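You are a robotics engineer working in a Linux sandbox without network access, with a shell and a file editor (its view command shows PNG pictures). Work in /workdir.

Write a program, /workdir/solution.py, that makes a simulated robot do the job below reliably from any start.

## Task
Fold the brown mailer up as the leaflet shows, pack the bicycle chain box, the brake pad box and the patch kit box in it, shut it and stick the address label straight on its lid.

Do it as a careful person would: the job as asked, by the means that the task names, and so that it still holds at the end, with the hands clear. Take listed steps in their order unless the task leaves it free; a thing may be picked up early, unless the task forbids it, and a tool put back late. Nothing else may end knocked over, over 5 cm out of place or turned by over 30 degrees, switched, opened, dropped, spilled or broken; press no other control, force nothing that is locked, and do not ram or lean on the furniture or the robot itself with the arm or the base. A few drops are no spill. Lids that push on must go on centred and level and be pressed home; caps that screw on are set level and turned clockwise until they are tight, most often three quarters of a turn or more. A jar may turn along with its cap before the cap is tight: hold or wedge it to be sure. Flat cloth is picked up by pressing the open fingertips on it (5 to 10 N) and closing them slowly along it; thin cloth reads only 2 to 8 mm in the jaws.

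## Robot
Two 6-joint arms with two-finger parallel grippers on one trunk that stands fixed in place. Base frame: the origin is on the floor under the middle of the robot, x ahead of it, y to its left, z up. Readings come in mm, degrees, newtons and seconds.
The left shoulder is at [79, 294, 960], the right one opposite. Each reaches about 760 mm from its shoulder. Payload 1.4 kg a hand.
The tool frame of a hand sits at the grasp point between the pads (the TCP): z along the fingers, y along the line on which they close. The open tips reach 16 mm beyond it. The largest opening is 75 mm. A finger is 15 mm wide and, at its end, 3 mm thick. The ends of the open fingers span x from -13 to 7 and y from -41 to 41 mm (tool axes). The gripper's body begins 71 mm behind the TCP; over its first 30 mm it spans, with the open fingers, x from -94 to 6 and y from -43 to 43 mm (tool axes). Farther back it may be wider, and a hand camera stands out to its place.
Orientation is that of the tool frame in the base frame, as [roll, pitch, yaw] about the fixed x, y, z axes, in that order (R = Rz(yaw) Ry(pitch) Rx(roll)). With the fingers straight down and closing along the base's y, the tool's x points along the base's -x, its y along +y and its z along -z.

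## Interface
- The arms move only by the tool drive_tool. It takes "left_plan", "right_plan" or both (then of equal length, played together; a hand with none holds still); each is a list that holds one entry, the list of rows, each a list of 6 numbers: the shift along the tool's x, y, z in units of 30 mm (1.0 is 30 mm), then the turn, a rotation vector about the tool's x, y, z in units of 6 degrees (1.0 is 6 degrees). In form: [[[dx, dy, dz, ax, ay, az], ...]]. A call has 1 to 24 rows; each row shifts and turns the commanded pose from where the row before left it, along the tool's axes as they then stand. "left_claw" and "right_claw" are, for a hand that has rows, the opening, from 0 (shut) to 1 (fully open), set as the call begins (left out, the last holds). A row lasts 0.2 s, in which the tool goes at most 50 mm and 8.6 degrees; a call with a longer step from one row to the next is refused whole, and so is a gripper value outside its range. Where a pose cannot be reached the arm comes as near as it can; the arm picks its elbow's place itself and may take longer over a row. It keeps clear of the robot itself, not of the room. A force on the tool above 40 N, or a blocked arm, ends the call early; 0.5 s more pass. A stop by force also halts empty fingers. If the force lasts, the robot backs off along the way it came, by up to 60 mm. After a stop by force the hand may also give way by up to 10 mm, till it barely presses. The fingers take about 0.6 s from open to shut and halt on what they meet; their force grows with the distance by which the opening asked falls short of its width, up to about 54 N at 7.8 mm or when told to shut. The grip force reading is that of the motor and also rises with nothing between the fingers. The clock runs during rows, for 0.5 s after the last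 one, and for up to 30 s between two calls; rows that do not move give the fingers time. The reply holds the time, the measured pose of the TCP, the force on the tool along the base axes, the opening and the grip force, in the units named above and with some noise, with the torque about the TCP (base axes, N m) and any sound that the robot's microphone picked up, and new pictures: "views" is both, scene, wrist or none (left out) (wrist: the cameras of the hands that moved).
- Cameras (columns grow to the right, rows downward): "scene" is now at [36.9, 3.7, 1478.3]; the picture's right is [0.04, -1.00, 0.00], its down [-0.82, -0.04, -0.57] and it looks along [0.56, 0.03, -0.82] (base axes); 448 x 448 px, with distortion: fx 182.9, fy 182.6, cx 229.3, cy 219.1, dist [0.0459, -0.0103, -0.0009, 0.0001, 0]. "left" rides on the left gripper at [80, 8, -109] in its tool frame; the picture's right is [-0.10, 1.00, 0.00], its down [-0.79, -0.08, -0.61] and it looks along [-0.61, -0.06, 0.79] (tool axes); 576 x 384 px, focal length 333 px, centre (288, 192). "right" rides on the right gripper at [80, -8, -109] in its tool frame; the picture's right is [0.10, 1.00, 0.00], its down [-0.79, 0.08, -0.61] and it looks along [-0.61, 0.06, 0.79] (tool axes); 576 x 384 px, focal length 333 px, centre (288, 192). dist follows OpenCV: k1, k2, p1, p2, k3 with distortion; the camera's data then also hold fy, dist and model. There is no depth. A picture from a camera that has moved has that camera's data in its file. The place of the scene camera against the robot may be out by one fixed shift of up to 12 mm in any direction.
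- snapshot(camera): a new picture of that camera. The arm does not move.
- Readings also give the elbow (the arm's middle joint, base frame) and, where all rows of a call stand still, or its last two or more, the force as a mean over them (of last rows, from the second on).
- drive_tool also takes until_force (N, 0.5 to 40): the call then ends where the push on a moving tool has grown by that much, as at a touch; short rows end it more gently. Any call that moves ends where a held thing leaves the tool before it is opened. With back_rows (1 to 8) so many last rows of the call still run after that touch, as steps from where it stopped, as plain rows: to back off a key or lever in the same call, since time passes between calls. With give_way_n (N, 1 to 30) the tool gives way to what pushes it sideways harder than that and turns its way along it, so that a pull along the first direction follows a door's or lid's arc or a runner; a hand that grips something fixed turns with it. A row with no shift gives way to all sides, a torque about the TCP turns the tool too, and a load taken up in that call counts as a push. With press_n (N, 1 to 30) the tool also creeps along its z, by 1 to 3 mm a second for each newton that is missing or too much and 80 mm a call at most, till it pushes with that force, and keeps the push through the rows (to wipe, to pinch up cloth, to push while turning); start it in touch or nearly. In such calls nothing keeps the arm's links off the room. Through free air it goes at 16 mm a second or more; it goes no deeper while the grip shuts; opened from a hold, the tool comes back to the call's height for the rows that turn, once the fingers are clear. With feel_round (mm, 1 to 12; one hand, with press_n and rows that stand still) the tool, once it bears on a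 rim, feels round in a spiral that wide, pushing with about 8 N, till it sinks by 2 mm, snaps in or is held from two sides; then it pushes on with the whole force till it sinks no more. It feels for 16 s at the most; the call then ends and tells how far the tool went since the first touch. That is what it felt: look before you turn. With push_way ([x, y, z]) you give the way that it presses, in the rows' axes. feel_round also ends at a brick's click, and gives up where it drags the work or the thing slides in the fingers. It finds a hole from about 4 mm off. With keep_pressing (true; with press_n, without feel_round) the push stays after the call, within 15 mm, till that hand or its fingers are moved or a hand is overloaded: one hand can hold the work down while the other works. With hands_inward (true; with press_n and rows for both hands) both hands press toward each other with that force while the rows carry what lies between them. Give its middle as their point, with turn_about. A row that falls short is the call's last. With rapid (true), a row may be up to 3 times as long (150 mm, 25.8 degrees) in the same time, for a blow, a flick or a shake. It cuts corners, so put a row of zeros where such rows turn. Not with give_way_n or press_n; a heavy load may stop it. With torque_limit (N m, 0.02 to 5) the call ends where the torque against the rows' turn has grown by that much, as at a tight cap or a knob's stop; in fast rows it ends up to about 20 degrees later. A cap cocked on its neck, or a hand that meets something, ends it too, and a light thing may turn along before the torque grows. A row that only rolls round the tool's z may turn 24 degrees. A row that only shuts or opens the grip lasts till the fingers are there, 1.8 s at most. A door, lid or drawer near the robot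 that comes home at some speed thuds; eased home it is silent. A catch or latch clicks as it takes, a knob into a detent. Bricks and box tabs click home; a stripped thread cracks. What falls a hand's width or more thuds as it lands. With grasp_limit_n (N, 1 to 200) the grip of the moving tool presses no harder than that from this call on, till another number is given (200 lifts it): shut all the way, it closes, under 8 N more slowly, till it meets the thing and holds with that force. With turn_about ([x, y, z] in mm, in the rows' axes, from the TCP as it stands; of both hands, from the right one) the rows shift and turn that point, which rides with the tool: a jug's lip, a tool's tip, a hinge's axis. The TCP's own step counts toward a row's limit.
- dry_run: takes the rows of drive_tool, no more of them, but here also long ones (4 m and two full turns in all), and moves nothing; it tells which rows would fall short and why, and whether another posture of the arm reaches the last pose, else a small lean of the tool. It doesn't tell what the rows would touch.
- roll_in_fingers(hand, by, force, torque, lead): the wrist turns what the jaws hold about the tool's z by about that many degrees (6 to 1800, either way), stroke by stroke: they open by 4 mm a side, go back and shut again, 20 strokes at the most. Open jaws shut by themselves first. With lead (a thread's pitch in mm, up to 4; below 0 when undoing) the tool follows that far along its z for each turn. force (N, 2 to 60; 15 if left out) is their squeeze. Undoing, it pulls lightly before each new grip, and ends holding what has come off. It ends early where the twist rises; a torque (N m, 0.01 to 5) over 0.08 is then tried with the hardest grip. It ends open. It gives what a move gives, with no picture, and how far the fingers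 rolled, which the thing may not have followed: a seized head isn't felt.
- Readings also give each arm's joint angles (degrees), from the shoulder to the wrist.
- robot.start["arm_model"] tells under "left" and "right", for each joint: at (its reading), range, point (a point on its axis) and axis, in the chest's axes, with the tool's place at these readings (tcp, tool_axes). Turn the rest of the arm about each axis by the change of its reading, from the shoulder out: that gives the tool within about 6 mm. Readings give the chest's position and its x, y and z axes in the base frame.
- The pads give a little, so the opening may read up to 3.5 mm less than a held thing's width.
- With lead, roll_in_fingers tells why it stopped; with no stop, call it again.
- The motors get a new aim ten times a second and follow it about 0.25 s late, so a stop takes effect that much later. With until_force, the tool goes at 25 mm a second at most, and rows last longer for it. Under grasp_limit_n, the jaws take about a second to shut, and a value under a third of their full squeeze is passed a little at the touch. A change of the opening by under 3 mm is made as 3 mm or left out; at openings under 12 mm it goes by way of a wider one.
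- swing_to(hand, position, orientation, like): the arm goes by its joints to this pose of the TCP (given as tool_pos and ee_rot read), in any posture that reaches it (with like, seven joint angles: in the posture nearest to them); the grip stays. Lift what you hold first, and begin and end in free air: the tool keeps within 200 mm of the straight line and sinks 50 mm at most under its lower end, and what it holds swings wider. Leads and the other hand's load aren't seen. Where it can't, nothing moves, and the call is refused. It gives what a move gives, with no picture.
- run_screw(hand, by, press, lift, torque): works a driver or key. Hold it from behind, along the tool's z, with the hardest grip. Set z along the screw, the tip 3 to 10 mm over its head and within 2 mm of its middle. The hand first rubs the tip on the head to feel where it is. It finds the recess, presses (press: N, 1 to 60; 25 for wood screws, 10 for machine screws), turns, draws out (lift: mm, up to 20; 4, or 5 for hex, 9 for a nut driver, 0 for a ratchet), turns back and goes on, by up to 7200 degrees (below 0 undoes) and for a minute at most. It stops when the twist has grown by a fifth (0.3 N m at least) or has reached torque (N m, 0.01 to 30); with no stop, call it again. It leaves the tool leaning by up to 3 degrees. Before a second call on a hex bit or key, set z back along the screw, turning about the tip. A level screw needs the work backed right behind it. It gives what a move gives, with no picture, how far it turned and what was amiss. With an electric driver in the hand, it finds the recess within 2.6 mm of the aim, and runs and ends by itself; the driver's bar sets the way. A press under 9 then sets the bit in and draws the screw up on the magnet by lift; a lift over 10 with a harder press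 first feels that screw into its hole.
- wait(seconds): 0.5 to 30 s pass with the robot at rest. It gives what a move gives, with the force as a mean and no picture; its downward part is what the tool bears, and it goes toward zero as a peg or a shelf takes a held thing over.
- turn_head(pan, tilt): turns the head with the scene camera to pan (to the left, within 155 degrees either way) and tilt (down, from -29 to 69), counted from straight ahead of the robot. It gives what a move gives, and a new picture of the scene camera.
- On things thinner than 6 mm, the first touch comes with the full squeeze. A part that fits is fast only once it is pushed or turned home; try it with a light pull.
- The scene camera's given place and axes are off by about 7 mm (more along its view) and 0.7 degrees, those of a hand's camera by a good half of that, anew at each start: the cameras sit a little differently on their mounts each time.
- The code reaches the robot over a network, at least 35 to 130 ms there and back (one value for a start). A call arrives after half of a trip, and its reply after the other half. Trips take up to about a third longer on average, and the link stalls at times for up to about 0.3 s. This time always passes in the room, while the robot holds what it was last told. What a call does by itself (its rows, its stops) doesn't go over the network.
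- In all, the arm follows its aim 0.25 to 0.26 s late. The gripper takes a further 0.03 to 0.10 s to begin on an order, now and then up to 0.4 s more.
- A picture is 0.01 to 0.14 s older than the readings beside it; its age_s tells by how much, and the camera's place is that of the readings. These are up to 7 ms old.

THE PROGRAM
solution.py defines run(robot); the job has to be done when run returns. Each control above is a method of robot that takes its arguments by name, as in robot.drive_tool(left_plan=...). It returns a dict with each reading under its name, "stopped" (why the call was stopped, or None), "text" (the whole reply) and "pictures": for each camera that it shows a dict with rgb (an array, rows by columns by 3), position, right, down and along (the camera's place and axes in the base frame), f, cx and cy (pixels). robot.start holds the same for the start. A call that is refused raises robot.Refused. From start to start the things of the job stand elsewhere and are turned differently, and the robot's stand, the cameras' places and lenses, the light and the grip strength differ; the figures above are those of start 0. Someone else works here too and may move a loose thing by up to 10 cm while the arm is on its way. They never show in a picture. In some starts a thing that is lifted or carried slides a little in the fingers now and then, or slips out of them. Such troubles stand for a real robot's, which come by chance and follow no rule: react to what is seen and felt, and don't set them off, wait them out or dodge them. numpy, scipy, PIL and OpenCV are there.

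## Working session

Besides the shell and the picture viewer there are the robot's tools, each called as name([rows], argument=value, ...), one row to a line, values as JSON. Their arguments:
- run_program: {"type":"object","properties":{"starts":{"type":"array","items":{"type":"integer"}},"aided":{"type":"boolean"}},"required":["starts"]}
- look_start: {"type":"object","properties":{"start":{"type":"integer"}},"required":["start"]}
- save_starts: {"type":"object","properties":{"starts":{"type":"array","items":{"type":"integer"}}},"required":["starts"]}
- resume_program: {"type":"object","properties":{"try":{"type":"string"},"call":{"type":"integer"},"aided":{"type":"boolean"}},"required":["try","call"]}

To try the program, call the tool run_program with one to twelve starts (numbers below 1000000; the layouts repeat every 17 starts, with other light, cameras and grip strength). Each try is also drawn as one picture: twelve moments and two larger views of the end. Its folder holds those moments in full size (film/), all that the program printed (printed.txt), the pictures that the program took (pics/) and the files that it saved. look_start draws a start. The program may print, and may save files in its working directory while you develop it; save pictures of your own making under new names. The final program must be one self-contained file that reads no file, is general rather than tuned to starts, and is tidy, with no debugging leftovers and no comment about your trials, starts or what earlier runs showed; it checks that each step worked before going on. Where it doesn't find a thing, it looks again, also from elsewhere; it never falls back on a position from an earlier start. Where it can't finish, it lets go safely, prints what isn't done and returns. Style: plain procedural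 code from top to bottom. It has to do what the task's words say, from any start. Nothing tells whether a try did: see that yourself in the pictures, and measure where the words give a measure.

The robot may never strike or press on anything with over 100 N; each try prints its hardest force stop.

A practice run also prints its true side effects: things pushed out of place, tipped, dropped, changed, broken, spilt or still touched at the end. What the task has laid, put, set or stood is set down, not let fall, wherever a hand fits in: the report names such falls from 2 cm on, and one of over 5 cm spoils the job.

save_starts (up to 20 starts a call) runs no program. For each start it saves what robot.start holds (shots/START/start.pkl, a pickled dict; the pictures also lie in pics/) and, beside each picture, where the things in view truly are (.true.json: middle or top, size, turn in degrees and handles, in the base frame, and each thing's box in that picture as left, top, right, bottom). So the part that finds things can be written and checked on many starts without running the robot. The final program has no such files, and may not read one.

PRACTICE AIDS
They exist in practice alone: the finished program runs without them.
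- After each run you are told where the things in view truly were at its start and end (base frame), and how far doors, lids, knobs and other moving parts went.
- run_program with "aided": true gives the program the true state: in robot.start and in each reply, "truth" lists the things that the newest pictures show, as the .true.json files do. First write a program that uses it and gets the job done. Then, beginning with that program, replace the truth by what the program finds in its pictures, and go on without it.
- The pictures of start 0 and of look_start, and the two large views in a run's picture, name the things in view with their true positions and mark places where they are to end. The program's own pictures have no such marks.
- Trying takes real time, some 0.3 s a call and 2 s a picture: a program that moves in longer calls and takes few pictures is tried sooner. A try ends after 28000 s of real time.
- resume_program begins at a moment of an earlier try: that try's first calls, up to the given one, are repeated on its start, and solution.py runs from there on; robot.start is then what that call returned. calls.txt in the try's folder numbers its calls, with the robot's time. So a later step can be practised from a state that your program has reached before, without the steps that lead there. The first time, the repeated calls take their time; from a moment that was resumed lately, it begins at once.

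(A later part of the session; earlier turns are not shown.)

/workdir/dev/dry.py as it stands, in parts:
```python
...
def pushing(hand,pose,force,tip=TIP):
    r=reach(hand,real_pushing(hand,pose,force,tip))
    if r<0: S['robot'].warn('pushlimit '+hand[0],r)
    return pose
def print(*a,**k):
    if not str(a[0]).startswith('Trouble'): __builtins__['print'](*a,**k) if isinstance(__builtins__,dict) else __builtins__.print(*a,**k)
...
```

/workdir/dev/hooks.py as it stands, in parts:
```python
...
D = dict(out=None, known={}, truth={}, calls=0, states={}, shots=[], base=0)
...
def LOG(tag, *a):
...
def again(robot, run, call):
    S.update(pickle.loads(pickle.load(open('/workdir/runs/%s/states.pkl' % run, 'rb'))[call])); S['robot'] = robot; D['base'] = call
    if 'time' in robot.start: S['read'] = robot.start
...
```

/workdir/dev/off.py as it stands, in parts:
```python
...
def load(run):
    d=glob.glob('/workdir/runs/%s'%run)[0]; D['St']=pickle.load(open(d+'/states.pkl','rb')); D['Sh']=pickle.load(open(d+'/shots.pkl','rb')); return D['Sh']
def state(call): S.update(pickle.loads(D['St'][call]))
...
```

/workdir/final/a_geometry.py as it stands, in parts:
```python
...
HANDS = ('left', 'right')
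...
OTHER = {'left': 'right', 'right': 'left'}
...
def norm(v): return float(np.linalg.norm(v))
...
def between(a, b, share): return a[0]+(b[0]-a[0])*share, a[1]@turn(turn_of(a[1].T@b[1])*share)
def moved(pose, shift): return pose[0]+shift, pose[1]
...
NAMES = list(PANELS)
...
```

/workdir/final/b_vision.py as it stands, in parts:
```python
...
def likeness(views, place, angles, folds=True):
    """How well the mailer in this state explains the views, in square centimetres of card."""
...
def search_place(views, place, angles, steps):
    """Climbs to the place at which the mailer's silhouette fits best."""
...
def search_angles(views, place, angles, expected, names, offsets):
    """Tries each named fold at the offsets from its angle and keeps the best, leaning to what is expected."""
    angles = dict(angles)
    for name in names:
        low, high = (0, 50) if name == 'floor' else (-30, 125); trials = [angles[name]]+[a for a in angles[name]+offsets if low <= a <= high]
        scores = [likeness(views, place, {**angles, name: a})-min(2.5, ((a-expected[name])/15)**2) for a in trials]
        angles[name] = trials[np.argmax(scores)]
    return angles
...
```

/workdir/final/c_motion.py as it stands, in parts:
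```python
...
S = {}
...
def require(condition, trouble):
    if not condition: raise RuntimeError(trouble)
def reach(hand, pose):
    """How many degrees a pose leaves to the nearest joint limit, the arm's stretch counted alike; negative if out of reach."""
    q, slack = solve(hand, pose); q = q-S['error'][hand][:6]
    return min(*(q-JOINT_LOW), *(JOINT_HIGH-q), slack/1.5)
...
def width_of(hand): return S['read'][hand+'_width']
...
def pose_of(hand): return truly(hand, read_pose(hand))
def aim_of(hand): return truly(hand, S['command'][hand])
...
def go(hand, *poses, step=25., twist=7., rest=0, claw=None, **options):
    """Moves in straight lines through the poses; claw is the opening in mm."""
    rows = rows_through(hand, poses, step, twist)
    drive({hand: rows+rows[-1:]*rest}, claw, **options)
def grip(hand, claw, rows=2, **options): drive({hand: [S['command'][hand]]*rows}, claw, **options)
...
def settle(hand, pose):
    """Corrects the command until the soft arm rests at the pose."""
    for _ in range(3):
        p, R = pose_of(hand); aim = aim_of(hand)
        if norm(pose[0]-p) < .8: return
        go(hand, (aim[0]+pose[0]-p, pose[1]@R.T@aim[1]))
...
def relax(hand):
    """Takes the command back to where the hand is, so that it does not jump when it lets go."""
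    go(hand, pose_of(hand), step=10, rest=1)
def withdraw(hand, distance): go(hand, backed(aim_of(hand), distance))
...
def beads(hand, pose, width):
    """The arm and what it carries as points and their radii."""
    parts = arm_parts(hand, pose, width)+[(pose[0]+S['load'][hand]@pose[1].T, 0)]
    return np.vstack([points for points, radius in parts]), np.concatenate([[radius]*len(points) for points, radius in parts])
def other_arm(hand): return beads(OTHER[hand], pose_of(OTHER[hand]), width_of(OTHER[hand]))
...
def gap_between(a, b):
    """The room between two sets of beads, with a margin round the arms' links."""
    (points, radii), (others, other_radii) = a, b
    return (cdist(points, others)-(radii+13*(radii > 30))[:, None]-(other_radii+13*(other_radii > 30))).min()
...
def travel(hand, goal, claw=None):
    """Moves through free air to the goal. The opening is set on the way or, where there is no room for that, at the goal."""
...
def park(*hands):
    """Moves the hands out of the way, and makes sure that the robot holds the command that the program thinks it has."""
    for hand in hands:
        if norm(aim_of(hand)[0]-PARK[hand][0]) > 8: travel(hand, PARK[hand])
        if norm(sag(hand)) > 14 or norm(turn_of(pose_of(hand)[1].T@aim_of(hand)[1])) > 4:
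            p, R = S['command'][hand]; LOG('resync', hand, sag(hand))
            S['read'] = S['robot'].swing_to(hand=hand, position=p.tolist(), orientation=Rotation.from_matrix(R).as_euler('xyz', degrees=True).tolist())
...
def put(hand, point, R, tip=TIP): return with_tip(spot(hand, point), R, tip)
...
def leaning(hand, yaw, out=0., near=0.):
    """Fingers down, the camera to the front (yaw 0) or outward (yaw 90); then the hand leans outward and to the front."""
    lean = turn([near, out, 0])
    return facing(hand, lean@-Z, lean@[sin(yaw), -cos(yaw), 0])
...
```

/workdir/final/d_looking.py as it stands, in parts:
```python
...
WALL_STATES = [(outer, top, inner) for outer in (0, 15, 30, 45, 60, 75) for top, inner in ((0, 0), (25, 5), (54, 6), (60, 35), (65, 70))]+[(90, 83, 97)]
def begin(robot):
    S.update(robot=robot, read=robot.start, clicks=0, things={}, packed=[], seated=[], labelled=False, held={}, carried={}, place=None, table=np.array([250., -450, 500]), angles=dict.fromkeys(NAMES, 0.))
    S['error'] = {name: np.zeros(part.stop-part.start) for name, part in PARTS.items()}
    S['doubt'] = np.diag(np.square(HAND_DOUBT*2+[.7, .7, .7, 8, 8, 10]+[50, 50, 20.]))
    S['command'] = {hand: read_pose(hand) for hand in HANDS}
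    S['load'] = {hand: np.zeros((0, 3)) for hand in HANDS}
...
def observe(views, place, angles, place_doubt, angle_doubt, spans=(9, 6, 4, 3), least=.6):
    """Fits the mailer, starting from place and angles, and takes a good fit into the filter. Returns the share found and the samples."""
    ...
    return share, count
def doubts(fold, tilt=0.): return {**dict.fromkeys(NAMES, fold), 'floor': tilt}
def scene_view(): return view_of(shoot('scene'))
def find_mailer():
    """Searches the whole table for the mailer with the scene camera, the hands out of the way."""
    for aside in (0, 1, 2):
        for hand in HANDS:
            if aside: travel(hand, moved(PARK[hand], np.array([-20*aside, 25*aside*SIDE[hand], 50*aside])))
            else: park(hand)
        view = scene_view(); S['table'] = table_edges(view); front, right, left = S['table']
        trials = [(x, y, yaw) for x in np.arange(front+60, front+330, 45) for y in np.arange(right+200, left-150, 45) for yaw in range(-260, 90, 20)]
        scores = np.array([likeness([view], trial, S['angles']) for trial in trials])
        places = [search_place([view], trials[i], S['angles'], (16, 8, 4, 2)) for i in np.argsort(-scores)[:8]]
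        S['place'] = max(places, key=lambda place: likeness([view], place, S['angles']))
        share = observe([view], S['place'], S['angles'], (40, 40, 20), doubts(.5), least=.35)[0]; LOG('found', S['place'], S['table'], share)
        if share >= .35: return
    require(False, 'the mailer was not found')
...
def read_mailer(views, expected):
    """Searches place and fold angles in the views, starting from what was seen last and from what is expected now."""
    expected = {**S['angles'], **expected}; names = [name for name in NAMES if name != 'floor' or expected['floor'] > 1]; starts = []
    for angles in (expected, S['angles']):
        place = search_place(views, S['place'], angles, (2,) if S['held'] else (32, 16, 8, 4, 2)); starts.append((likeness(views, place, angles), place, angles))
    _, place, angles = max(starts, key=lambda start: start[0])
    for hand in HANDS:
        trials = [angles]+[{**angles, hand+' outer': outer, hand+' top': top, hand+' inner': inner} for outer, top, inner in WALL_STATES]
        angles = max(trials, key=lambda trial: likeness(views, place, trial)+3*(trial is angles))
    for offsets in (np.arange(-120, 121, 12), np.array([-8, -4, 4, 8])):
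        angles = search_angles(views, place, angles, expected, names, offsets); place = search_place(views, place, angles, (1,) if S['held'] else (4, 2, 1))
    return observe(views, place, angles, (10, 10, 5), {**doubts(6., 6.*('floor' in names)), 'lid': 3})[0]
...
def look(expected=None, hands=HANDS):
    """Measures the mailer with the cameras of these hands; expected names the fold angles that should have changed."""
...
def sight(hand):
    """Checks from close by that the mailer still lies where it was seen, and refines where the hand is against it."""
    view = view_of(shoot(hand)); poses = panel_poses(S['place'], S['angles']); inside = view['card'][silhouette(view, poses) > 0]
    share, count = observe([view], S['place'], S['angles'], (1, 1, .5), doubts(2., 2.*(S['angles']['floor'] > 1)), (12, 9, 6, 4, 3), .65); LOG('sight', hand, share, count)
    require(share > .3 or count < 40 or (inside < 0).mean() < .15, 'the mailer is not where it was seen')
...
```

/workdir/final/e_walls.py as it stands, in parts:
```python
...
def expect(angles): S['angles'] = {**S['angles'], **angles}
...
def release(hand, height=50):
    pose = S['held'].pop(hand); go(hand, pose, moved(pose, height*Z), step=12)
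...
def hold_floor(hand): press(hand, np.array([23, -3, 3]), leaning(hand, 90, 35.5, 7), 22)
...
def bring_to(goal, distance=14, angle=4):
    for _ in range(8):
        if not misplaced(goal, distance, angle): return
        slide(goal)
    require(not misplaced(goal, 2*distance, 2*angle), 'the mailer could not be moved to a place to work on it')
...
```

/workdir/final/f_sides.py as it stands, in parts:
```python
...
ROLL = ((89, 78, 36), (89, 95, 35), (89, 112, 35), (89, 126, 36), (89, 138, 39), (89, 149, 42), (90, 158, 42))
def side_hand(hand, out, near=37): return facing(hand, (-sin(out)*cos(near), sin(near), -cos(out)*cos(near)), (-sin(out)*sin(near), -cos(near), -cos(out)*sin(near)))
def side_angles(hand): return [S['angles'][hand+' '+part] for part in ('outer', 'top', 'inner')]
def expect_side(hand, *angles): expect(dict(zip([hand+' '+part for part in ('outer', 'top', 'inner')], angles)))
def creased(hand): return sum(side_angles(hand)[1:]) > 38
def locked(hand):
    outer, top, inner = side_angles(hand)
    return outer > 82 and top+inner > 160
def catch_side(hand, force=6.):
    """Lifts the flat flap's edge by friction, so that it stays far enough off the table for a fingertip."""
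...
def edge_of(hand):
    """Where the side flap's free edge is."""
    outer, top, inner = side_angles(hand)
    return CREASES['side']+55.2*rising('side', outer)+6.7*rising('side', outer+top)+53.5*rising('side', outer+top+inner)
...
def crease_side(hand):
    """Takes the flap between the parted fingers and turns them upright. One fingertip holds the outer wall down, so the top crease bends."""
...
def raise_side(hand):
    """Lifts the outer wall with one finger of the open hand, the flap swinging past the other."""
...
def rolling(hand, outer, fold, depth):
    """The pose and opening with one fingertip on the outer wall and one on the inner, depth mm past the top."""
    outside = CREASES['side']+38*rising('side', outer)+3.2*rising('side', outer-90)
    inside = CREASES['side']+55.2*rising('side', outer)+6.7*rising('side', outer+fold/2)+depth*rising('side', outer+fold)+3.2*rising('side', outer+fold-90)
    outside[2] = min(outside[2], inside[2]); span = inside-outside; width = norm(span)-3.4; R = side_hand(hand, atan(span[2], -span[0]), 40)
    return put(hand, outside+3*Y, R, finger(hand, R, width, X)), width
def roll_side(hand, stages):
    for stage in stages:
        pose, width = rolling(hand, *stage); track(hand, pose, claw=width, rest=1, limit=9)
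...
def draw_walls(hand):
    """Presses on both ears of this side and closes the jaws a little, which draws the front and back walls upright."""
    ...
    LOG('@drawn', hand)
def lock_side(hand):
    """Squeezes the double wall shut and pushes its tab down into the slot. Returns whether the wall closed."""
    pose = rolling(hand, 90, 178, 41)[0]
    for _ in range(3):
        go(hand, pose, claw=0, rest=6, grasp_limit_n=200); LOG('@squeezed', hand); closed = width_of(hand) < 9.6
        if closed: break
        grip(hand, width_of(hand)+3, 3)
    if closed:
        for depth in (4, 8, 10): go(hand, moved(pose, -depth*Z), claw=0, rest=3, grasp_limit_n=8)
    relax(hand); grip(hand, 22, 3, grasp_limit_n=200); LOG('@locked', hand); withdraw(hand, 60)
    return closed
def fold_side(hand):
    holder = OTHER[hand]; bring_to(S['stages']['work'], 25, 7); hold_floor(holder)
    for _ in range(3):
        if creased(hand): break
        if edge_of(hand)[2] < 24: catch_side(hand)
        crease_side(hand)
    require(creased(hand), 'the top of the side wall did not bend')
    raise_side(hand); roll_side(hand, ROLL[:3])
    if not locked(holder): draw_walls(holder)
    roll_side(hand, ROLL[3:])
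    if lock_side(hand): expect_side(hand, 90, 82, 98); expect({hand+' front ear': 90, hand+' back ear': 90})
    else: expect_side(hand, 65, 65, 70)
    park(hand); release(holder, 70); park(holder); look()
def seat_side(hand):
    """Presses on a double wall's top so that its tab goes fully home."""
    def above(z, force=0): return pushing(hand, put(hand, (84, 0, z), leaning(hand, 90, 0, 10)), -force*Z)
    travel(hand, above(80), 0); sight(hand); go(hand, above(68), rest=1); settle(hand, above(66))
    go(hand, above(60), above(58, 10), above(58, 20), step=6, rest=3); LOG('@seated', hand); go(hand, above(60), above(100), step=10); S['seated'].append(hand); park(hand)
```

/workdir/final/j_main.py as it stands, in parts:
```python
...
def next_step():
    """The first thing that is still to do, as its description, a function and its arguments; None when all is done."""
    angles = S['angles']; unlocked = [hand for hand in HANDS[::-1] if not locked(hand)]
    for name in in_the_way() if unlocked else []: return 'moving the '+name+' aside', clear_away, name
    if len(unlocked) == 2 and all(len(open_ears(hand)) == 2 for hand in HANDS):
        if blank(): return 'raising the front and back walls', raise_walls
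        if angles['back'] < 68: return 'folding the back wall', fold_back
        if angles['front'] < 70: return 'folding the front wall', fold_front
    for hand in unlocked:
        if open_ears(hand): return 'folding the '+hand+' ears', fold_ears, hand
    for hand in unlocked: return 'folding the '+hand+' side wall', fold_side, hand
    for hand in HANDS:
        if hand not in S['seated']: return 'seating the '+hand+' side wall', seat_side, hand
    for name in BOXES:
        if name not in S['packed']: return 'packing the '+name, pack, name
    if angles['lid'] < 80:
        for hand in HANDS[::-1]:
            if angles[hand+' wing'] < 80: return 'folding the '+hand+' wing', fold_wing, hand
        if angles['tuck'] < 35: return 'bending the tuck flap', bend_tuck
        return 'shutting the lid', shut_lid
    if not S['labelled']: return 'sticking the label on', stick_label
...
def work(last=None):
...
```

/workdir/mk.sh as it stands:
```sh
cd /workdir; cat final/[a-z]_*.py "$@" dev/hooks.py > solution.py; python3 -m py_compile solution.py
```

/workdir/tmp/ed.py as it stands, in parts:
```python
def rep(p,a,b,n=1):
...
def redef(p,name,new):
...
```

```bash
cd /workdir; cat tmp/ed.py; cat dry_all.sh; cat > tmp/e1.py <<'E'
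exec(open('/workdir/tmp/ed.py').read())
redef('f_','locked','''def looks_shut(hand):
    outer, top, inner = side_angles(hand)
    return outer > 82 and top+inner > 155
''')
redef('f_','lock_side','''def lock_side(hand):
    """Squeezes the double wall shut, then slides the eased jaws down it until its tab clicks into the slot. Returns whether the wall closed."""
    pose = rolling(hand, 90, 178, 41)[0]; clicks = S['clicks']; go(hand, between(aim_of(hand), pose, .5), claw=16, rest=1)
    for _ in range(3):
        go(hand, pose, claw=0, rest=6, grasp_limit_n=200); LOG('@squeezed', hand); closed = width_of(hand) < 9.6
        if closed: break
        grip(hand, width_of(hand)+3, 3)
    held = pose_of(hand)
    for force in (8, 12, 16, 20):
        if not closed or S['clicks'] > clicks or held[0][2]-pose_of(hand)[0][2] > 8: break
        go(hand, pushing(hand, moved(held, -2*Z), -force*Z), claw=0, step=8, rest=3, grasp_limit_n=9); LOG('@@push', hand, force)
    relax(hand); grip(hand, 22, 3, grasp_limit_n=200); LOG('@locked', hand); withdraw(hand, 60)
    return closed
''')
redef('f_','seat_side','''def seat_side(hand):
    """Presses on a double wall's top so that its tab goes fully home."""
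    def above(z, force=0): return pushing(hand, put(hand, (84, 0, z), leaning(hand, 90, 0, 10)), -force*Z)
    travel(hand, above(80), 0); sight(hand); go(hand, above(68), rest=1); settle(hand, above(66))
    go(hand, above(60), above(58, 10), above(58, 20), step=6, rest=3); LOG('@seated', hand); go(hand, above(60), above(100), step=10)
''')
redef('f_','fold_side','''def roll_in(hand):
    """Folds a side wall up and over its ears. Returns whether it closed."""
    holder = OTHER[hand]; bring_to(S['stages']['work'], 25, 7); hold_floor(holder)
    for _ in range(3):
        if creased(hand): break
        if edge_of(hand)[2] < 24: catch_side(hand)
        crease_side(hand)
    require(creased(hand), 'the top of the side wall did not bend')
    raise_side(hand); roll_side(hand, ROLL[:3])
    if holder in S['locked']: go(holder, pushing(holder, S['held'][holder], -11*Z), step=10)
    else: draw_walls(holder)
    roll_side(hand, ROLL[3:])
    return lock_side(hand)
def fold_side(hand):
    """A side wall counts as locked when its tab has clicked, or when it is still shut after being pressed home."""
    clicks = S['clicks']; closed = looks_shut(hand) or roll_in(hand)
    if closed: expect_side(hand, 90, 86, 94); expect({hand+' front ear': 90, hand+' back ear': 90}); seat_side(hand)
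    else: expect_side(hand, 65, 65, 70)
    if S['clicks'] > clicks: S['locked'].append(hand)
    park(hand)
    if OTHER[hand] in S['held']: release(OTHER[hand], 70); park(OTHER[hand])
    look()
    if closed and looks_shut(hand) and hand not in S['locked']: S['locked'].append(hand)
''')
rep('d_',"seated=[]","locked=[]")
rep('j_',"if not locked(hand)]","if hand not in S['locked']]")
rep('j_',"""    for hand in HANDS:
        if hand not in S['seated']: return 'seating the '+hand+' side wall', seat_side, hand
""","")
rep('d_',"""    expected = {**S['angles'], **expected}; names = [name for name in NAMES if name != 'floor' or expected['floor'] > 1]; starts = []
""","""    expected = {**S['angles'], **expected}; names = [name for name in loose_creases() if name != 'floor' or expected['floor'] > 1]; starts = []
""")
rep('d_',"""    for hand in HANDS:
        trials = [angles]+""","""    for hand in set(HANDS)-set(S['locked']):
        trials = [angles]+""")
rep('d_',"def doubts(fold, tilt=0.): return {**dict.fromkeys(NAMES, fold), 'floor': tilt}","""def loose_creases():
    """The creases that no locked side wall holds fast."""
    fast = [hand+' '+part for hand in S['locked'] for part in ('outer', 'top', 'inner', 'front ear', 'back ear')]
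    return [name for name in NAMES if name not in fast]
def doubts(fold, tilt=0.): return {**dict.fromkeys(NAMES, 0.), **dict.fromkeys(loose_creases(), fold), 'floor': tilt}""")
E
python3 tmp/e1.py; sed -i 's/for hand in set(HANDS)-set(S\[.locked.\]):/for hand in [hand for hand in HANDS if hand not in S["locked"]]:/; s/S\["locked"\]/S['"'"'locked'"'"']/' final/d_looking.py; grep -n "locked" final/*.py | cut -c1-150; cat final/b_vision.py | sed -n 1,125p
```

```text
def rep(p,a,b,n=1):
    p='/workdir/final/'+[f for f in __import__('os').listdir('/workdir/final') if f.startswith(p) and f.endswith('.py')][0]; s=open(p).read(); assert s.count(a)>=1,('missing',a[:60]); assert n==0 or s.count(a)==n,('count',s.count(a),a[:60]); open(p,'w').write(s.replace(a,b))
def redef(p,name,new):
    import ast
    p='/workdir/final/'+[f for f in __import__('os').listdir('/workdir/final') if f.startswith(p) and f.endswith('.py')][0]; s=open(p).read(); L=s.split('\n')
    n=[n for n in ast.parse(s).body if getattr(n,'name',None)==name or isinstance(n,ast.Assign) and getattr(n.targets[0],'id',None)==name][0]
    L[n.lineno-1:n.end_lineno]=new.strip('\n').split('\n') if new.strip() else []; open(p,'w').write('\n'.join(L))
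cd /workdir; (python3 dev/dry.py 0,1,2,3,4,5,6,7,8 $1 > tmp/d1.txt &  python3 dev/dry.py 9,10,11,12,13,14,15,16 $1 > tmp/d2.txt; wait) ; cat tmp/d1.txt tmp/d2.txt | sed -E 's/\. / /g; s/\.\]/]/g; s/ +/ /g; s/ pad| kit//g; s/\[ /[/g' | grep -v '^ *$' | cut -c1-450
final/f_sides.py:7:def locked(hand):
final/f_sides.py:86:    relax(hand); grip(hand, 22, 3, grasp_limit_n=200); LOG('@locked', hand); withdraw(hand, 60)
final/f_sides.py:96:    if not locked(holder): draw_walls(holder)
final/j_main.py:14:    angles = S['angles']; unlocked = [hand for hand in HANDS[::-1] if not locked(hand)]
final/j_main.py:15:    for name in in_the_way() if unlocked else []: return 'moving the '+name+' aside', clear_away, name
final/j_main.py:16:    if len(unlocked) == 2 and all(len(open_ears(hand)) == 2 for hand in HANDS):
final/j_main.py:20:    for hand in unlocked:
final/j_main.py:22:    for hand in unlocked: return 'folding the '+hand+' side wall', fold_side, hand
#: Pictures. A view is a picture with the camera's true pose ('R', 'eye') and the maps made from it
CAMERA_MOUNT = {hand: (np.array([80, 8*SIDE[hand], -110.]), Rotation.from_matrix([[-.0975*SIDE[hand], -.7869, -.6093], [.9952, -.0771*SIDE[hand], -.0596*SIDE[hand]], [0, -.6122, .7907]]).as_matrix()) for hand in HANDS}
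def project(view, points):
    """Pixel coordinates of points in the room."""
    local = (points-view['eye'])@view['R']; xy = local[..., :2]/np.maximum(local[..., 2:], 5.)
    if 'dist' in view:
        k1, k2, p1, p2, k3 = view['dist']; x = xy[..., 0]; y = xy[..., 1]; r2 = np.minimum(x*x+y*y, 4); gain = 1+r2*(k1+r2*(k2+r2*k3))
        xy = np.stack([x*gain+2*p1*x*y+p2*(r2+2*x*x), y*gain+p1*(r2+2*y*y)+2*p2*x*y], -1)
    return xy*[view['f'], view.get('fy', view['f'])]+[view['cx']-.5, view['cy']-.5]
def nudged(view, change):
    """The view with its camera turned about its own axes and shifted."""
    return dict(view, R=view['R']@turn(change[:3]), eye=view['eye']+change[3:])
def sample(image, pixels, order=1): return map_coordinates(image, [pixels[..., 1], pixels[..., 0]], order=order, cval=0)
def paint(image, pixels, value): cv2.fillPoly(image, [np.rint(np.clip(pixels, -4000, 4000)*16).astype(np.int32)], value, cv2.LINE_8, 4)
def hull(pixels): return cv2.convexHull(pixels.astype(np.float32))[:, 0]
def make_view(picture, R, eye, parts):
    """Adds the camera's pose, a mask of what the arms leave free, and maps of brownness and shade to a picture."""
    view = dict(picture, R=R, eye=eye); rgb = cv2.GaussianBlur(picture['rgb'].astype(np.float32), (0, 0), .6); total = rgb.sum(2)+30
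    free = np.ones(total.shape, np.float32); corners = np.array([(x, y, 0) for x in (-1, 1) for y in (-1, 1)])@R.T
    for points, radius in parts:
        ahead = points[(points-eye)@R[:, 2] > 20+radius]
        if len(ahead): paint(free, hull(project(view, (ahead[:, None]+corners*(radius+2.5)).reshape(-1, 3))), 0)
    red, green, blue = rgb.transpose(2, 0, 1); red = np.maximum(red, (red > 245)*(1.55*green-.55*blue))
    brown = (red-blue-2*np.maximum(red-2*green+blue-.06*total, 0))/np.minimum(total, 450)
    grey = brown[(free > 0) & (total > 230) & (abs(brown) < .08)]; brown -= np.percentile(grey, 40) if len(grey) > 500 else 0
    card = np.clip((brown-.065)/.035, -1, 1); dark = (total < 150) & (cv2.dilate(card, np.ones((7, 7))) < 1)
    view.update(colour=rgb/total[..., None], open=free, free=free*~dark, brown=brown, card=card*free*~dark, shade=np.log(total))
    return view
def edge_samples(spacing=7.):
    """Points along the panels' edges: the panel's number, the point, the edge's direction and its outward normal."""
    rows = []
    for number, outline in enumerate(OUTLINES):
        for a, b in zip(outline, np.roll(outline, -1, 0)):
            length = norm(b-a); along = unit(b-a)
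            if length > 10: rows += [(number, *(a+s*along), *along, *cross(along, Z)) for s in np.linspace(3, length-3, max(2, int(length/spacing)))]
    rows = np.array(rows)
    return rows[:, 0].astype(int), rows[:, 1:4], rows[:, 4:7], rows[:, 7:]
def flat_map():
    """The number of the panel at each mm of the flat blank."""
    numbers = np.full((520, 520), -1, np.int32)
    for number, outline in enumerate(OUTLINES): paint(numbers, outline[:, :2]+260, number)
    return numbers
EDGE_PANEL, EDGE_POINT, EDGE_ALONG, EDGE_OUT = edge_samples()
FLAT_MAP = flat_map()
def cast(poses, eye, targets):
    """The first panel (or -1) on the ray to each target, and the share of the way at which it lies."""
    R, t = poses; origin = np.einsum('pij,pi->pj', R, eye-t)[:, None]; rays = (targets-eye)@R
    share = -origin[..., 2]/(rays[..., 2]+1e-9); cell = np.clip(origin[..., :2]+share[..., None]*rays[..., :2]+260.5, 0, 519).astype(int)
    share = np.where((FLAT_MAP[cell[..., 1], cell[..., 0]] == np.arange(len(R))[:, None]) & (share > 0), share, np.inf)
    return np.where(np.isfinite(share.min(0)), share.argmin(0), -1), share.min(0)
def carried(poses, panels, points): return np.einsum('nij,nj->ni', poses[0][panels], points)+poses[1][panels]
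def visible_edges(view, poses):
    """The edge samples that the camera sees: panel, flat point, pixel, normal in the picture, and whether the card ends there."""
    R = poses[0][EDGE_PANEL]; points = carried(poses, EDGE_PANEL, EDGE_POINT); rays = points-view['eye']; far = np.linalg.norm(rays, axis=1)
    outward = np.einsum('nij,nj->ni', R, EDGE_OUT); across = np.cross(np.einsum('nij,nj->ni', R, EDGE_ALONG), rays); sideways = np.linalg.norm(across, axis=1)
    across *= (np.sign((across*outward).sum(1))/(sideways+1e-9))[:, None]
    seen = (cast(poses, view['eye'], points-outward)[1] > 1-6/far) & (sideways > .3*far) & (rays@view['R'][:, 2] > 40)
    beyond, share = cast(poses, view['eye'], points+across*(2+2*far/view['f'])[:, None]); ends = beyond < 0
    seen &= ends | (abs((poses[0][beyond, :, 2]*R[:, :, 2]).sum(1)) < .85) | (abs(share-1)*far > 15)
    flat = EDGE_POINT+np.outer(ends*np.sign((across*R[:, :, 2]).sum(1)), Z*CARD/2); points = carried(poses, EDGE_PANEL, flat)
    pixels = project(view, points); along = project(view, points+np.einsum('nij,nj->ni', R, EDGE_ALONG))-pixels; normals = along[:, ::-1]*[1, -1]
    normals *= (np.sign((normals*(project(view, points+across)-pixels)).sum(1))/(np.linalg.norm(normals, axis=1)+1e-9))[:, None]
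    seen &= (sample(view['free'], pixels+3*normals, 0) > 0) & (sample(view['free'], pixels-3*normals, 0) > 0)
    return EDGE_PANEL[seen], flat[seen], pixels[seen], normals[seen], ends[seen]
def edge_strength(view, pixels, normals, ends, span):
    """How strong an edge is at each offset along the normals: the card's end by colour, a fold by shade."""
    offsets = np.arange(-span-3, span+3.1, .5); line = pixels[:, None]+normals[:, None]*offsets[:, None]
    brown = np.clip(sample(view['brown'], line), -.02, .26); shade = sample(view['shade'], line); free = sample(view['free'], line, 0)
    steps = abs(shade[:, 3:]-shade[:, :-3]); folds = (steps[:, 2:-7]+steps[:, 4:-5]+steps[:, 5:-4]+steps[:, 7:-2])/4
    strength = np.where(ends[:, None], (brown[:, 3:-9]-brown[:, 9:-3])/.12, folds/.14)
    return offsets[6:-6], strength*free[:, 2:-10]*free[:, 10:-2]
def silhouette(view, poses):
    image = np.zeros(view['card'].shape, np.uint8)
    for R, t, outline in zip(*poses, OUTLINES): paint(image, project(view, outline@R.T+t), 1)
    return image
def likeness(views, place, angles, folds=True):
    """How well the mailer in this state explains the views, in square centimetres of card."""
    poses = panel_poses(place, angles); total = 0.
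    for view in views:
        total += cv2.sumElems(view['card']*silhouette(view, poses))[0]*(norm(poses[1][0]-view['eye'])/view['f']/10)**2
        if folds and 'dist' not in view:
            _, _, pixels, normals, ends = visible_edges(view, poses); strength = edge_strength(view, pixels, normals, ends, 1.5)[1].max(1, initial=0)
            total += .6*(np.minimum(strength, 1)-.45).sum()
    return total
def search_place(views, place, angles, steps):
    """Climbs to the place at which the mailer's silhouette fits best."""
    place = np.array(place, float); best = likeness(views, place, angles, False)
    for step in steps:
        for _ in range(6):
            trials = [place+sign*step*way for way in (X, Y, .4*Z) for sign in (-1, 1)]; scores = [likeness(views, trial, angles, False) for trial in trials]
            if max(scores) <= best: break
            best = max(scores); place = trials[np.argmax(scores)]
    return place
def search_angles(views, place, angles, expected, names, offsets):
    """Tries each named fold at the offsets from its angle and keeps the best, leaning to what is expected."""
    angles = dict(angles)
    for name in names:
        low, high = (0, 50) if name == 'floor' else (-30, 125); trials = [angles[name]]+[a for a in angles[name]+offsets if low <= a <= high]
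        scores = [likeness(views, place, {**angles, name: a})-min(2.5, ((a-expected[name])/15)**2) for a in trials]
        angles[name] = trials[np.argmax(scores)]
    return angles
def fit_mailer(views, start, mean, covariance, spans):
    """Refines a state on the edges in the views. It holds the place, the fold angles and a change of each camera's pose.

    Returns the state, its covariance, the share of the visible outline that was found, and that outline's number of samples."""
    x = np.array(start, float); prior = np.linalg.inv(covariance)
    def misses(x):
        poses = panel_poses(x[:3], dict(zip(NAMES, x[3:20])))
        return np.concatenate([((project(nudged(view, change), carried(poses, panels, flat))-targets)*normals).sum(1) for view, change, (panels, flat, targets, normals) in zip(views, x[20:].reshape(-1, 6), matches)])
    for span in spans:
        poses = panel_poses(x[:3], dict(zip(NAMES, x[3:20]))); matches = []; weights = []; outline = []
        for view, change in zip(views, x[20:].reshape(-1, 6)):
            panels, flat, pixels, normals, ends = visible_edges(nudged(view, change), poses); wide = 'dist' in view
            offsets, strength = edge_strength(view, pixels, normals, ends, max(2, span//2) if wide else span)
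            best = (strength*(1-.4*(offsets/span)**2)).argmax(1); peak = strength[np.arange(len(best)), best]
            near = np.maximum(strength-.6*peak[:, None], 0)*(abs(offsets-offsets[best, None]) <= 1.5); offset = near@offsets/(near.sum(1)+1e-9)
            found = (peak > (.3 if wide else .45)) & (ends | (not wide))
            matches.append((panels[found], flat[found], (pixels+normals*offset[:, None])[found], normals[found]))
            weights.append(np.where(ends, .5, .15)[found]); outline.append((found & (abs(offset) < 2))[ends])
        miss = misses(x); slopes = np.stack([(misses(x+.01*e)-miss)/.01 for e in np.eye(len(x))], 1); step = 0*x
        for _ in range(6):
            weight = np.concatenate(weights)/(1+((miss+slopes@step)/(span/4))**2)
            covariance = np.linalg.inv(slopes.T@(slopes*weight[:, None])+prior); step = -covariance@(slopes.T@(weight*miss)+prior@(x-mean))
        x = x+step
    outline = np.concatenate(outline)  File "/workdir/tmp/e1.py", line 61
    rep('d_',"def doubts(fold, tilt=0.): return {**dict.fromkeys(NAMES, fold), 'floor': tilt}","""def loose_creases():
                                                                                               ^^^^^^^^^^^^^^^^^^^^^^^
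SyntaxError: invalid syntax. Perhaps you forgot a comma?
```

```bash
cd /workdir; python3 - <<'E'
s=open('tmp/e1.py').read()
i=s.index('rep(\'d_\',"def doubts')
s=s[:i]+'''rep('d_',"def doubts(fold, tilt=0.): return {**dict.fromkeys(NAMES, fold), 'floor': tilt}",\'\'\'def loose_creases():
    """The creases that no locked side wall holds fast."""
    fast = [hand+' '+part for hand in S['locked'] for part in ('outer', 'top', 'inner', 'front ear', 'back ear')]
    return [name for name in NAMES if name not in fast]
def doubts(fold, tilt=0.): return {**dict.fromkeys(NAMES, 0.), **dict.fromkeys(loose_creases(), fold), 'floor': tilt}\'\'\')
redef('d_','read_mailer',\'\'\'def read_mailer(views, changed):
    """Searches place and fold angles in the views, starting from what was seen last and from the changes that are expected."""
    expected = {**S['angles'], **changed}; starts = []
    names = [name for name in loose_creases() if (name in changed or not S['held']) and (name != 'floor' or expected['floor'] > 1)]
    for angles in (expected, S['angles']):
        place = search_place(views, S['place'], angles, (2,) if S['held'] else (32, 16, 8, 4, 2)); starts.append((likeness(views, place, angles), place, angles))
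    _, place, angles = max(starts, key=lambda start: start[0])
    for hand in HANDS:
        if hand+' outer' in names:
            trials = [angles]+[{**angles, hand+' outer': outer, hand+' top': top, hand+' inner': inner} for outer, top, inner in WALL_STATES]
            angles = max(trials, key=lambda trial: likeness(views, place, trial)+3*(trial is angles))
    for offsets in (np.arange(-120, 121, 12), np.array([-8, -4, 4, 8])):
        angles = search_angles(views, place, angles, expected, names, offsets); place = search_place(views, place, angles, (1,) if S['held'] else (4, 2, 1))
    return observe(views, place, angles, (10, 10, 5), {**doubts(6., 6.*('floor' in names)), 'lid': 3})[0]\'\'\')
'''
open('tmp/e1.py','w').write(s)
E
python3 tmp/e1.py; grep -n "locked" final/*.py | cut -c1-120; grep -n "look(" final/*.py | grep -v "look()" | cut -c1-200; cat dev/dry.py
```

```text
final/d_looking.py:7:    S.update(robot=robot, read=robot.start, clicks=0, things={}, packed=[], locked=[], labelled=Fal
final/d_looking.py:40:    """The creases that no locked side wall holds fast."""
final/d_looking.py:41:    fast = [hand+' '+part for hand in S['locked'] for part in ('outer', 'top', 'inner', 'front ear
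final/f_sides.py:88:    relax(hand); grip(hand, 22, 3, grasp_limit_n=200); LOG('@locked', hand); withdraw(hand, 60)
final/f_sides.py:99:    if holder in S['locked']: go(holder, pushing(holder, S['held'][holder], -11*Z), step=10)
final/f_sides.py:104:    """A side wall counts as locked when its tab has clicked, or when it is still shut after being 
final/f_sides.py:108:    if S['clicks'] > clicks: S['locked'].append(hand)
final/f_sides.py:112:    if closed and looks_shut(hand) and hand not in S['locked']: S['locked'].append(hand)
final/j_main.py:14:    angles = S['angles']; unlocked = [hand for hand in HANDS[::-1] if hand not in S['locked']]
final/j_main.py:15:    for name in in_the_way() if unlocked else []: return 'moving the '+name+' aside', clear_away, nam
final/j_main.py:16:    if len(unlocked) == 2 and all(len(open_ears(hand)) == 2 for hand in HANDS):
final/j_main.py:20:    for hand in unlocked:
final/j_main.py:22:    for hand in unlocked: return 'folding the '+hand+' side wall', fold_side, hand
final/d_looking.py:110:def overlook(hand, yaw):
final/d_looking.py:114:def look(expected=None, hands=HANDS):
final/d_looking.py:120:                travel(hand, overlook(hand, yaw-15*attempt), 0); shots.append(shoot(hand))
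final/e_walls.py:64:    look({'floor': 20}, (hand,))
final/e_walls.py:90:    if bent > 8: look({'floor': bent, 'back': 0}, (hand,))
final/f_sides.py:47:    look({hand+' outer': 0, hand+' top': 54, hand+' inner': 6}, (hand,))
"""kinematic dry run over the layouts: python3 dev/dry.py 0,1,2 [first step] [last step]"""
exec(open('/workdir/dev/off.py').read()); import json
class Refused(Exception): pass
FOOT=[]
class Fake:
    Refused=Refused
    def __init__(s,st): s.start=st; s.seen={}; s.p={h:(np.array(st[h+'_tool_pos']),Rotation.from_euler('xyz',st[h+'_ee_rot'],degrees=True).as_matrix()) for h in HANDS}; s.w={h:75 for h in HANDS}; s.t=0; s.n=0
    def warn(s,kind,v,txt=''):
        names=[f.name for f in traceback.extract_stack()[3:] if f.name not in('go','drive','drive_tool','warn','check','<listcomp>','<lambda>','track','work','arrive','ease','settle','grip','relax')]
        k=(kind,'>'.join(names[-2:]))
        if k not in s.seen or v<s.seen[k][0]: s.seen[k]=(v,txt)
    def check(s,h):
        q=inverse(h,s.p[h]); m=np.minimum(q-JOINT_LOW,JOINT_HIGH-q)
        if m.min()<2: s.warn('limit '+h[0],m.min(),'j%d'%(m.argmin()+1))
        if q[2]<19: s.warn('straight '+h[0],q[2]-14)
        B={k:beads(k,s.p[k],s.w[k]) for k in HANDS}; g=gap_between(B['left'],B['right'])
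        if g<3: s.warn('gap',g)
        pts,rad=B[h]; fb=fixed_blocks(); nf=2*len(FINGER); fn=[f.name for f in traceback.extract_stack()]
        for nm,bl,i0,lim in (('table',fb[:1],nf,3),('room',fb[1:5],0,5),('feeder',fb[5:],nf if 'take_label' in fn else 0,12),('box',box_blocks(),nf if 'shift_box' in fn or 'pick' in fn else 0,3)):
            i1=len(pts)-len(S['load'][h]) if nm=='table' else len(pts)
            if bl and (d:=distance_to(bl,pts[i0:i1],rad[i0:i1]))<lim: s.warn(nm+' '+h[0],d)
        if 'travel' in fn and S['place'] is not None and (d:=distance_to(mailer_blocks(),pts,rad))<4: s.warn('mailer '+h[0],d)
        if 'label' in S['things'] and S['place'] is not None and not {'slide','shift_box','clear_away'}&set(fn) and (d:=distance_to(fb[5:],carried(panel_poses(S['place'],S['angles']),EDGE_PANEL,EDGE_POINT)))<8: s.warn('card-feeder',d)
        if not {'shift_box','pack','take_label'}&set(fn): FOOT.append((pts-rad[:,None]*Z)[pts[:,2]-rad<TABLE+28])
    def reply(s):
        r=dict(time=s.t,stopped=None,text='')
        for h in HANDS:
            w=s.w[h]; fn=[f.name for f in traceback.extract_stack()]
            if w==0 and 'hold_wall' in fn: w=8
            if w==0 and ('pick' in fn and h==s.last or h in S['carried']): w=BOXES[S['carried'].get(h,D.get('name'))][1][1]-1
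            r.update({h+'_tool_pos':s.p[h][0].tolist(),h+'_ee_rot':Rotation.from_matrix(s.p[h][1]).as_euler('xyz',degrees=True).tolist(),h+'_width':w,h+'_wrist_force':[0,0,0],h+'_joint angles':np.insert(inverse(h,s.p[h]),2,0).tolist()})
        s.n+=1; return r
    def drive_tool(s,**k):
        n=max(len(k[h+'_plan'][0]) for h in HANDS if h+'_plan' in k); s.t+=.2*n+.6
        for i in range(n):
            for h in HANDS:
                if h+'_plan' in k:
                    if h+'_claw' in k: s.w[h]=k[h+'_claw']*75
                    r=np.array(k[h+'_plan'][0][i]); p,R=s.p[h]; s.last=h
                    if norm(r[:3])*30>50 or norm(r[3:])*6>8.6: s.warn('row',0,str(r))
                    s.p[h]=(p+R@r[:3]*30,R@turn(r[3:]*6))
                    if (i%2==0 or i==n-1) and norm(r)>1e-6: s.check(h)
        return s.reply()
    def wait(s,seconds): s.t+=seconds; return s.reply()
def truths(s):
    T={}
    for f in glob.glob(f'/workdir/shots/{s}/pics/*.true.json'):
        J=json.load(open(f)); J=J if isinstance(J,list) else J.get('things',J); T.update({t['name']:np.array([*t['centre'][:2],t['yaw']]) for t in J if 'centre' in t and 'yaw' in t})
    if s==2: T['brake pad box']=np.array([560,260,30.])
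    return T
EDGES=[350,250,350,350,300,300,350,250,300,300,300,300,300,300,250,300,300]; RIGHTS=[-500,-510,-500,-350,-500,-360,-425,-510,-408,-350,-480,-420,-400,-350,-510,-545,-412]
def look(expected=None,hands=HANDS):
    expect(expected or {})
    for hand in hands:
        for yaw in (50,) if len(hands)==2 else (75,10): travel(hand,overlook(hand,yaw),0)
        park(hand)
def look_pose(hand,a): return viewpoint(hand, spot(hand, (0, 15, 40)), 50, 12, 0, 340)
def sight(hand): pass
real_pushing=pushing
def pushing(hand,pose,force,tip=TIP):
    r=reach(hand,real_pushing(hand,pose,force,tip))
    if r<0: S['robot'].warn('pushlimit '+hand[0],r)
    return pose
def print(*a,**k):
    if not str(a[0]).startswith('Trouble'): __builtins__['print'](*a,**k) if isinstance(__builtins__,dict) else __builtins__.print(*a,**k)
def look_at(hand,name): D['name']=name; return S['things'][name]
def stowed(hand,name): park(hand); return True
def LOG(tag,*a):
    if tag=='TROUBLE': D['ev'].append('TROUBLE %s %s'%([(f.name,f.lineno) for f in traceback.extract_tb(a[0].__traceback__)[1:4]],a[0])); raise KeyError('stop')
    if tag=='route' and a[2]<6: D['ev'].append('route %s %s %s %d'%(traceback.extract_stack()[-4].name,a[0],[int(i) for i in a[1]],a[2]))
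    if tag=='stages': D['ev'].append('y%d'%a[1][1])
    if tag in('shift','pull','pitch'): D['ev'].append(tag+' '+' '.join(fmt(x.round() if isinstance(x,np.ndarray) else x)[:40].replace('bicycle ','').replace(' box','') for x in a))
def dry(s,first=None,last=None,stages=None):
    st=pickle.load(open(f'/workdir/shots/{s}/start.pkl','rb')); F=Fake(st); begin(F); T=truths(s); S['place']=T['brown mailer']; S['place'][2]=wrap(S['place'][2]+90)-90; D['ev']=[]; D['tries']=4
    S['table']=np.array([EDGES[s],RIGHTS[s],RIGHTS[s]+950.])
    for n in BOXES: keep_thing(n,T[n])
    keep_thing('label',T['address label']); choose_stages(); S['stages'].update(stages or {})
    try:
        park(*HANDS)
        if first: first(); F.seen={}
        work(last)
    except KeyError as e: pass
    except Exception as e: D['ev'].append('CRASH %s %r'%([(f.name,f.lineno) for f in traceback.extract_tb(sys.exc_info()[2])[-4:]],e))
    return F
def report(s,F):
    print('==',s,'calls',F.n,'t',round(F.t),{k:v.round().astype(int).tolist() for k,v in S['stages'].items()} if D.get('showstages') else '',' | '.join(D['ev'])); print('   ','; '.join('%s %s %d%s'%(*k,v[0],' '+v[1] if v[1] else '') for k,v in F.seen.items()),flush=True)
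if __name__=='__main__' and len(sys.argv)>1:
    for s in map(int,sys.argv[1].split(',')): report(s,dry(s,last=sys.argv[2] if len(sys.argv)>2 else None))
```

```bash
cd /workdir; cat >> dev/hooks.py <<'E'
def resume(robot, points):
    best = None
    for run, call in points:
        st = pickle.loads(pickle.load(open('/workdir/runs/%s/states.pkl' % run, 'rb'))[call]); d = norm(np.array(st['read']['right_tool_pos'])-robot.start['right_tool_pos'])+norm(np.array(st['read']['left_tool_pos'])-robot.start['left_tool_pos'])+abs(st['read']['time']-robot.start['time']) if 'right_tool_pos' in robot.start else abs(st['read']['time']-robot.start.get('time', 0))
        if best is None or d < best[0]: best = (d, run, call)
    again(robot, *best[1:]); print('RESUMED', best, file=D['out'], flush=True)
def once(name, first):
    real = globals()[name]
    def patched(*a): globals()[name] = real; return first(*a)
    globals()[name] = patched
E
cat > dev/f3.py <<'E'
def main(robot):
    resume(robot, [('084_start0',367),('084_start7',407),('084_start15',373)]); S['locked']=[]; D['tries']=2
    once('roll_in', lock_side); work('sticking')
E
sh mk.sh dev/f3.py; python3 dev/dry.py 0,15 sticking | cut -c1-700; sed -n '367,368p' runs/084_start0/calls.txt; sed -n '407,408p' runs/084_start7/calls.txt; sed -n '373,374p' runs/084_start15/calls.txt
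```

```text
== 0 calls 488 t 896  y76 | shift brake pad [481. 412. -81.] 40 [540. 380. 0.] | route seat_side right [0, 9, 10, 1] -31 | route park right [0, 1] -4 | route seat_side left [0, 2, 9, 1] -15
    card-feeder travel 0; gap seat_side>travel -35; gap fold_side>seat_side -40
== 15 calls 499 t 904  y46 | shift chain [ 395. 282. -135.] 20 [570. 340. 0.] | route seat_side right [0, 9, 10, 1] -33 | route park right [0, 1] -3 | route seat_side left [0, 9, 1] -17 | shift brake pad [ 511. 257. -126.] 0 [510. 260. 0.]
    box l raise_walls>press 0; gap seat_side>travel -37; gap fold_side>seat_side -43; gap park>travel 2
367 674.5 s drive_tool
368 674.6 s snapshot
407 752.8 s drive_tool
408 753.0 s snapshot
373 671.6 s drive_tool
374 671.7 s snapshot
```

```bash
cd /workdir; cat > tmp/t2.py <<'E'
exec(open('/workdir/dev/off.py').read())
for run,c,hand in (('084_start0',368,'right'),('084_start15',374,'right'),('084_start7',496,'left'),('084_start0',457,'left')):
    load(run); state(c); o=other_arm(hand); print(run,hand)
    for out in (0,8,16,24):
        row=[]
        for near in (10,20,30,40):
            R=side_hand(hand,out,near); ps=[put(hand,(84,0,z),R) for z in (58,80)]
            row.append('%d/%d'%(min(gap_between(beads(hand,p,0),o) for p in ps),min(reach(hand,p) for p in ps+[pushing(hand,ps[0],-20*Z)])))
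        print(out,row)
E
python3 tmp/t2.py
```

```text
084_start0 right
0 ['2/34', '8/47', '22/57', '30/57']
8 ['32/43', '37/54', '50/63', '58/54']
16 ['61/51', '66/61', '75/56', '73/48']
24 ['89/58', '90/60', '85/50', '82/42']
084_start15 right
0 ['-3/33', '0/47', '16/57', '28/55']
8 ['26/41', '29/53', '42/59', '56/49']
16 ['55/49', '58/59', '68/52', '68/43']
24 ['83/56', '84/57', '80/47', '77/38']
084_start7 left
0 ['30/43', '27/58', '26/46', '31/34']
8 ['49/47', '46/55', '42/43', '39/31']
16 ['60/49', '57/53', '52/41', '49/29']
24 ['63/52', '62/51', '62/39', '57/28']
084_start0 left
0 ['27/45', '21/56', '21/44', '28/33']
8 ['47/49', '45/52', '40/40', '36/30']
16 ['58/53', '56/49', '50/37', '45/27']
24 ['62/57', '61/46', '60/34', '54/24']
```

```bash
cd /workdir; python3 - <<'E'
exec(open('/workdir/tmp/ed.py').read())
rep('f_',"put(hand, (84, 0, z), leaning(hand, 90, 0, 10))","put(hand, (83.5, 0, z), side_hand(hand, 12, 18))")
E
sh mk.sh dev/f3.py; python3 dev/dry.py 0,15 sticking | cut -c1-700
```

```text
== 0 calls 487 t 888  y76 | shift brake pad [481. 412. -81.] 40 [540. 380. 0.] | route seat_side right [0, 2, 1] 1 | route seat_side left [0, 2, 1] 1
    card-feeder travel 0; mailer r seat_side>travel 1; mailer l seat_side>travel 1
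== 15 calls 498 t 898  y46 | shift chain [ 395. 282. -135.] 20 [570. 340. 0.] | route seat_side right [0, 2, 1] 1 | route seat_side left [0, 2, 1] 1 | shift brake pad [ 511. 257. -126.] 0 [510. 260. 0.]
    box l raise_walls>press 0; mailer r seat_side>travel 1; mailer l seat_side>travel 1
```

resume_program(try="084_start0", call=367, aided=true)

```text
start 0: the program ran to its end; ended at 1278 s after 270 calls; force stops 1, the hardest at 40 N; side effects: none; picture: runs/085_start0/film.png
truly, at the start (base frame, mm): brown mailer middle [489.0, -9.0, 751.0], turned -64.0 degrees; bicycle chain box middle [526.0, 278.0, 760.0], turned 155.0 degrees; brown mailer inside top [493.0, -7.0, 753.0], turned -64.0 degrees; brake pad box middle [481.0, 412.0, 759.0], turned -81.0 degrees; patch kit box middle [412.0, -264.0, 760.0], turned -2.0 degrees; address label middle [525.0, -269.0, 826.0], turned -106.0 degrees; brown mailer left inner wall middle [412.0, 150.0, 751.0], turned to -0.0 degrees (shut 90.0, open 0.0); brown mailer left wall top middle [425.0, 123.0, 751.0], turned to -0.0 degrees (shut 90.0, open 0.0); brown mailer front wall middle [421.0, -42.0, 751.0], turned to 0.0 degrees (shut 90.0, open 0.0); brown mailer left outer wall middle [438.0, 96.0, 751.0], turned to -0.0 degrees (shut 90.0, open 0.0); brown mailer left front ear middle [375.0, 54.0, 751.0], turned to -0.0 degrees (shut 90.0, open 0.0); brown mailer right front ear middle [468.0, -137.0, 751.0], turned to -0.0 degrees (shut 90.0, open 0.0); brown mailer left back ear middle [510.0, 120.0, 751.0], turned to 0.0 degrees (shut 90.0, open 0.0); brown mailer right outer wall middle [540.0, -113.0, 751.0], turned to -0.0 degrees (shut 90.0, open 0.0); brown mailer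 right wall top middle [554.0, -141.0, 751.0], turned to -0.0 degrees (shut 90.0, open 0.0); brown mailer left lid wing middle [583.0, 145.0, 751.0], turned to 0.0 degrees (shut 90.0, open 0.0)
truly, at the end (base frame, mm): brown mailer middle [429.0, 52.0, 751.0], turned -85.0 degrees; bicycle chain box middle [526.0, 278.0, 760.0], turned 155.0 degrees; brown mailer inside top [433.0, 52.0, 753.0], turned -85.0 degrees; brake pad box middle [481.0, 412.0, 759.0], turned -81.0 degrees; patch kit box middle [412.0, -264.0, 760.0], turned -2.0 degrees; address label middle [525.0, -269.0, 826.0], turned -106.0 degrees; brown mailer left inner wall middle [419.0, 186.0, 805.0], turned to 26.6 degrees (shut 90.0, open 0.0); brown mailer left wall top middle [418.0, 191.0, 776.0], turned to 53.5 degrees (shut 90.0, open 0.0); brown mailer left front ear middle [393.0, 139.0, 778.0], turned to 77.3 degrees (shut 90.0, open 0.0); brown mailer left lid wing middle [473.0, 152.0, 854.0], turned to -1.3 degrees (shut 90.0, open 0.0); brown mailer left outer wall middle [420.0, 165.0, 762.0], turned to 22.2 degrees (shut 90.0, open 0.0); brown mailer left back ear middle [451.0, 142.0, 778.0], turned to 79.6 degrees (shut 90.0, open 0.0); brown mailer front wall middle [380.0, 48.0, 779.0], turned to 88.6 degrees (shut 90.0, open 0.0); brown mailer tuck flap middle [482.0, 56.0, 925.0], turned to -1.2 degrees (shut 90.0, open 0.0); brown mailer lid middle [480.0, 56.0, 854.0], turned to -0.5 degrees (shut 90.0, open 0.0); brown mailer right wall top middle [436.0, -33.0, 807.0], turned to 86.2 degrees (shut 90.0, open 0.0)
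truly, parts that move: brown mailer left inner wall turns from 90 (shut) to 0 (open) degrees: -0 at the start, -0 to 52.8 on the way, 26.6 at the end; brown mailer left wall top turns from 90 (shut) to 0 (open) degrees: -0 at the start, -0 to 92.9 on the way, 53.5 at the end; brown mailer front wall turns from 90 (shut) to 0 (open) degrees: 0 at the start, -1.8 to 147.4 on the way, 88.6 at the end; brown mailer left outer wall turns from 90 (shut) to 0 (open) degrees: -0 at the start, -0 to 87.5 on the way, 22.2 at the end; brown mailer left front ear turns from 90 (shut) to 0 (open) degrees: -0 at the start, -25.5 to 138.2 on the way, 77.3 at the end; brown mailer right front ear turns from 90 (shut) to 0 (open) degrees: -0 at the start, -25.5 to 137.3 on the way, 89.4 at the end; brown mailer left back ear turns from 90 (shut) to 0 (open) degrees: 0 at the start, -18.4 to 140.7 on the way, 79.6 at the end; brown mailer right outer wall turns from 90 (shut) to 0 (open) degrees: -0 at the start, -0 to 91 on the way, 89.5 at the end
Trouble while folding the right side wall: the arm was stopped: stopped in row 17 (right hand): the force on the tool passed its limit at 40 N (the readings are from after the stop); the commanded pose is now the measured one
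Trouble while folding the left side wall: the arm was stopped: stopped in row 24 (right hand): the arm was blocked (forearm on something outside); the commanded pose is now the measured one
```

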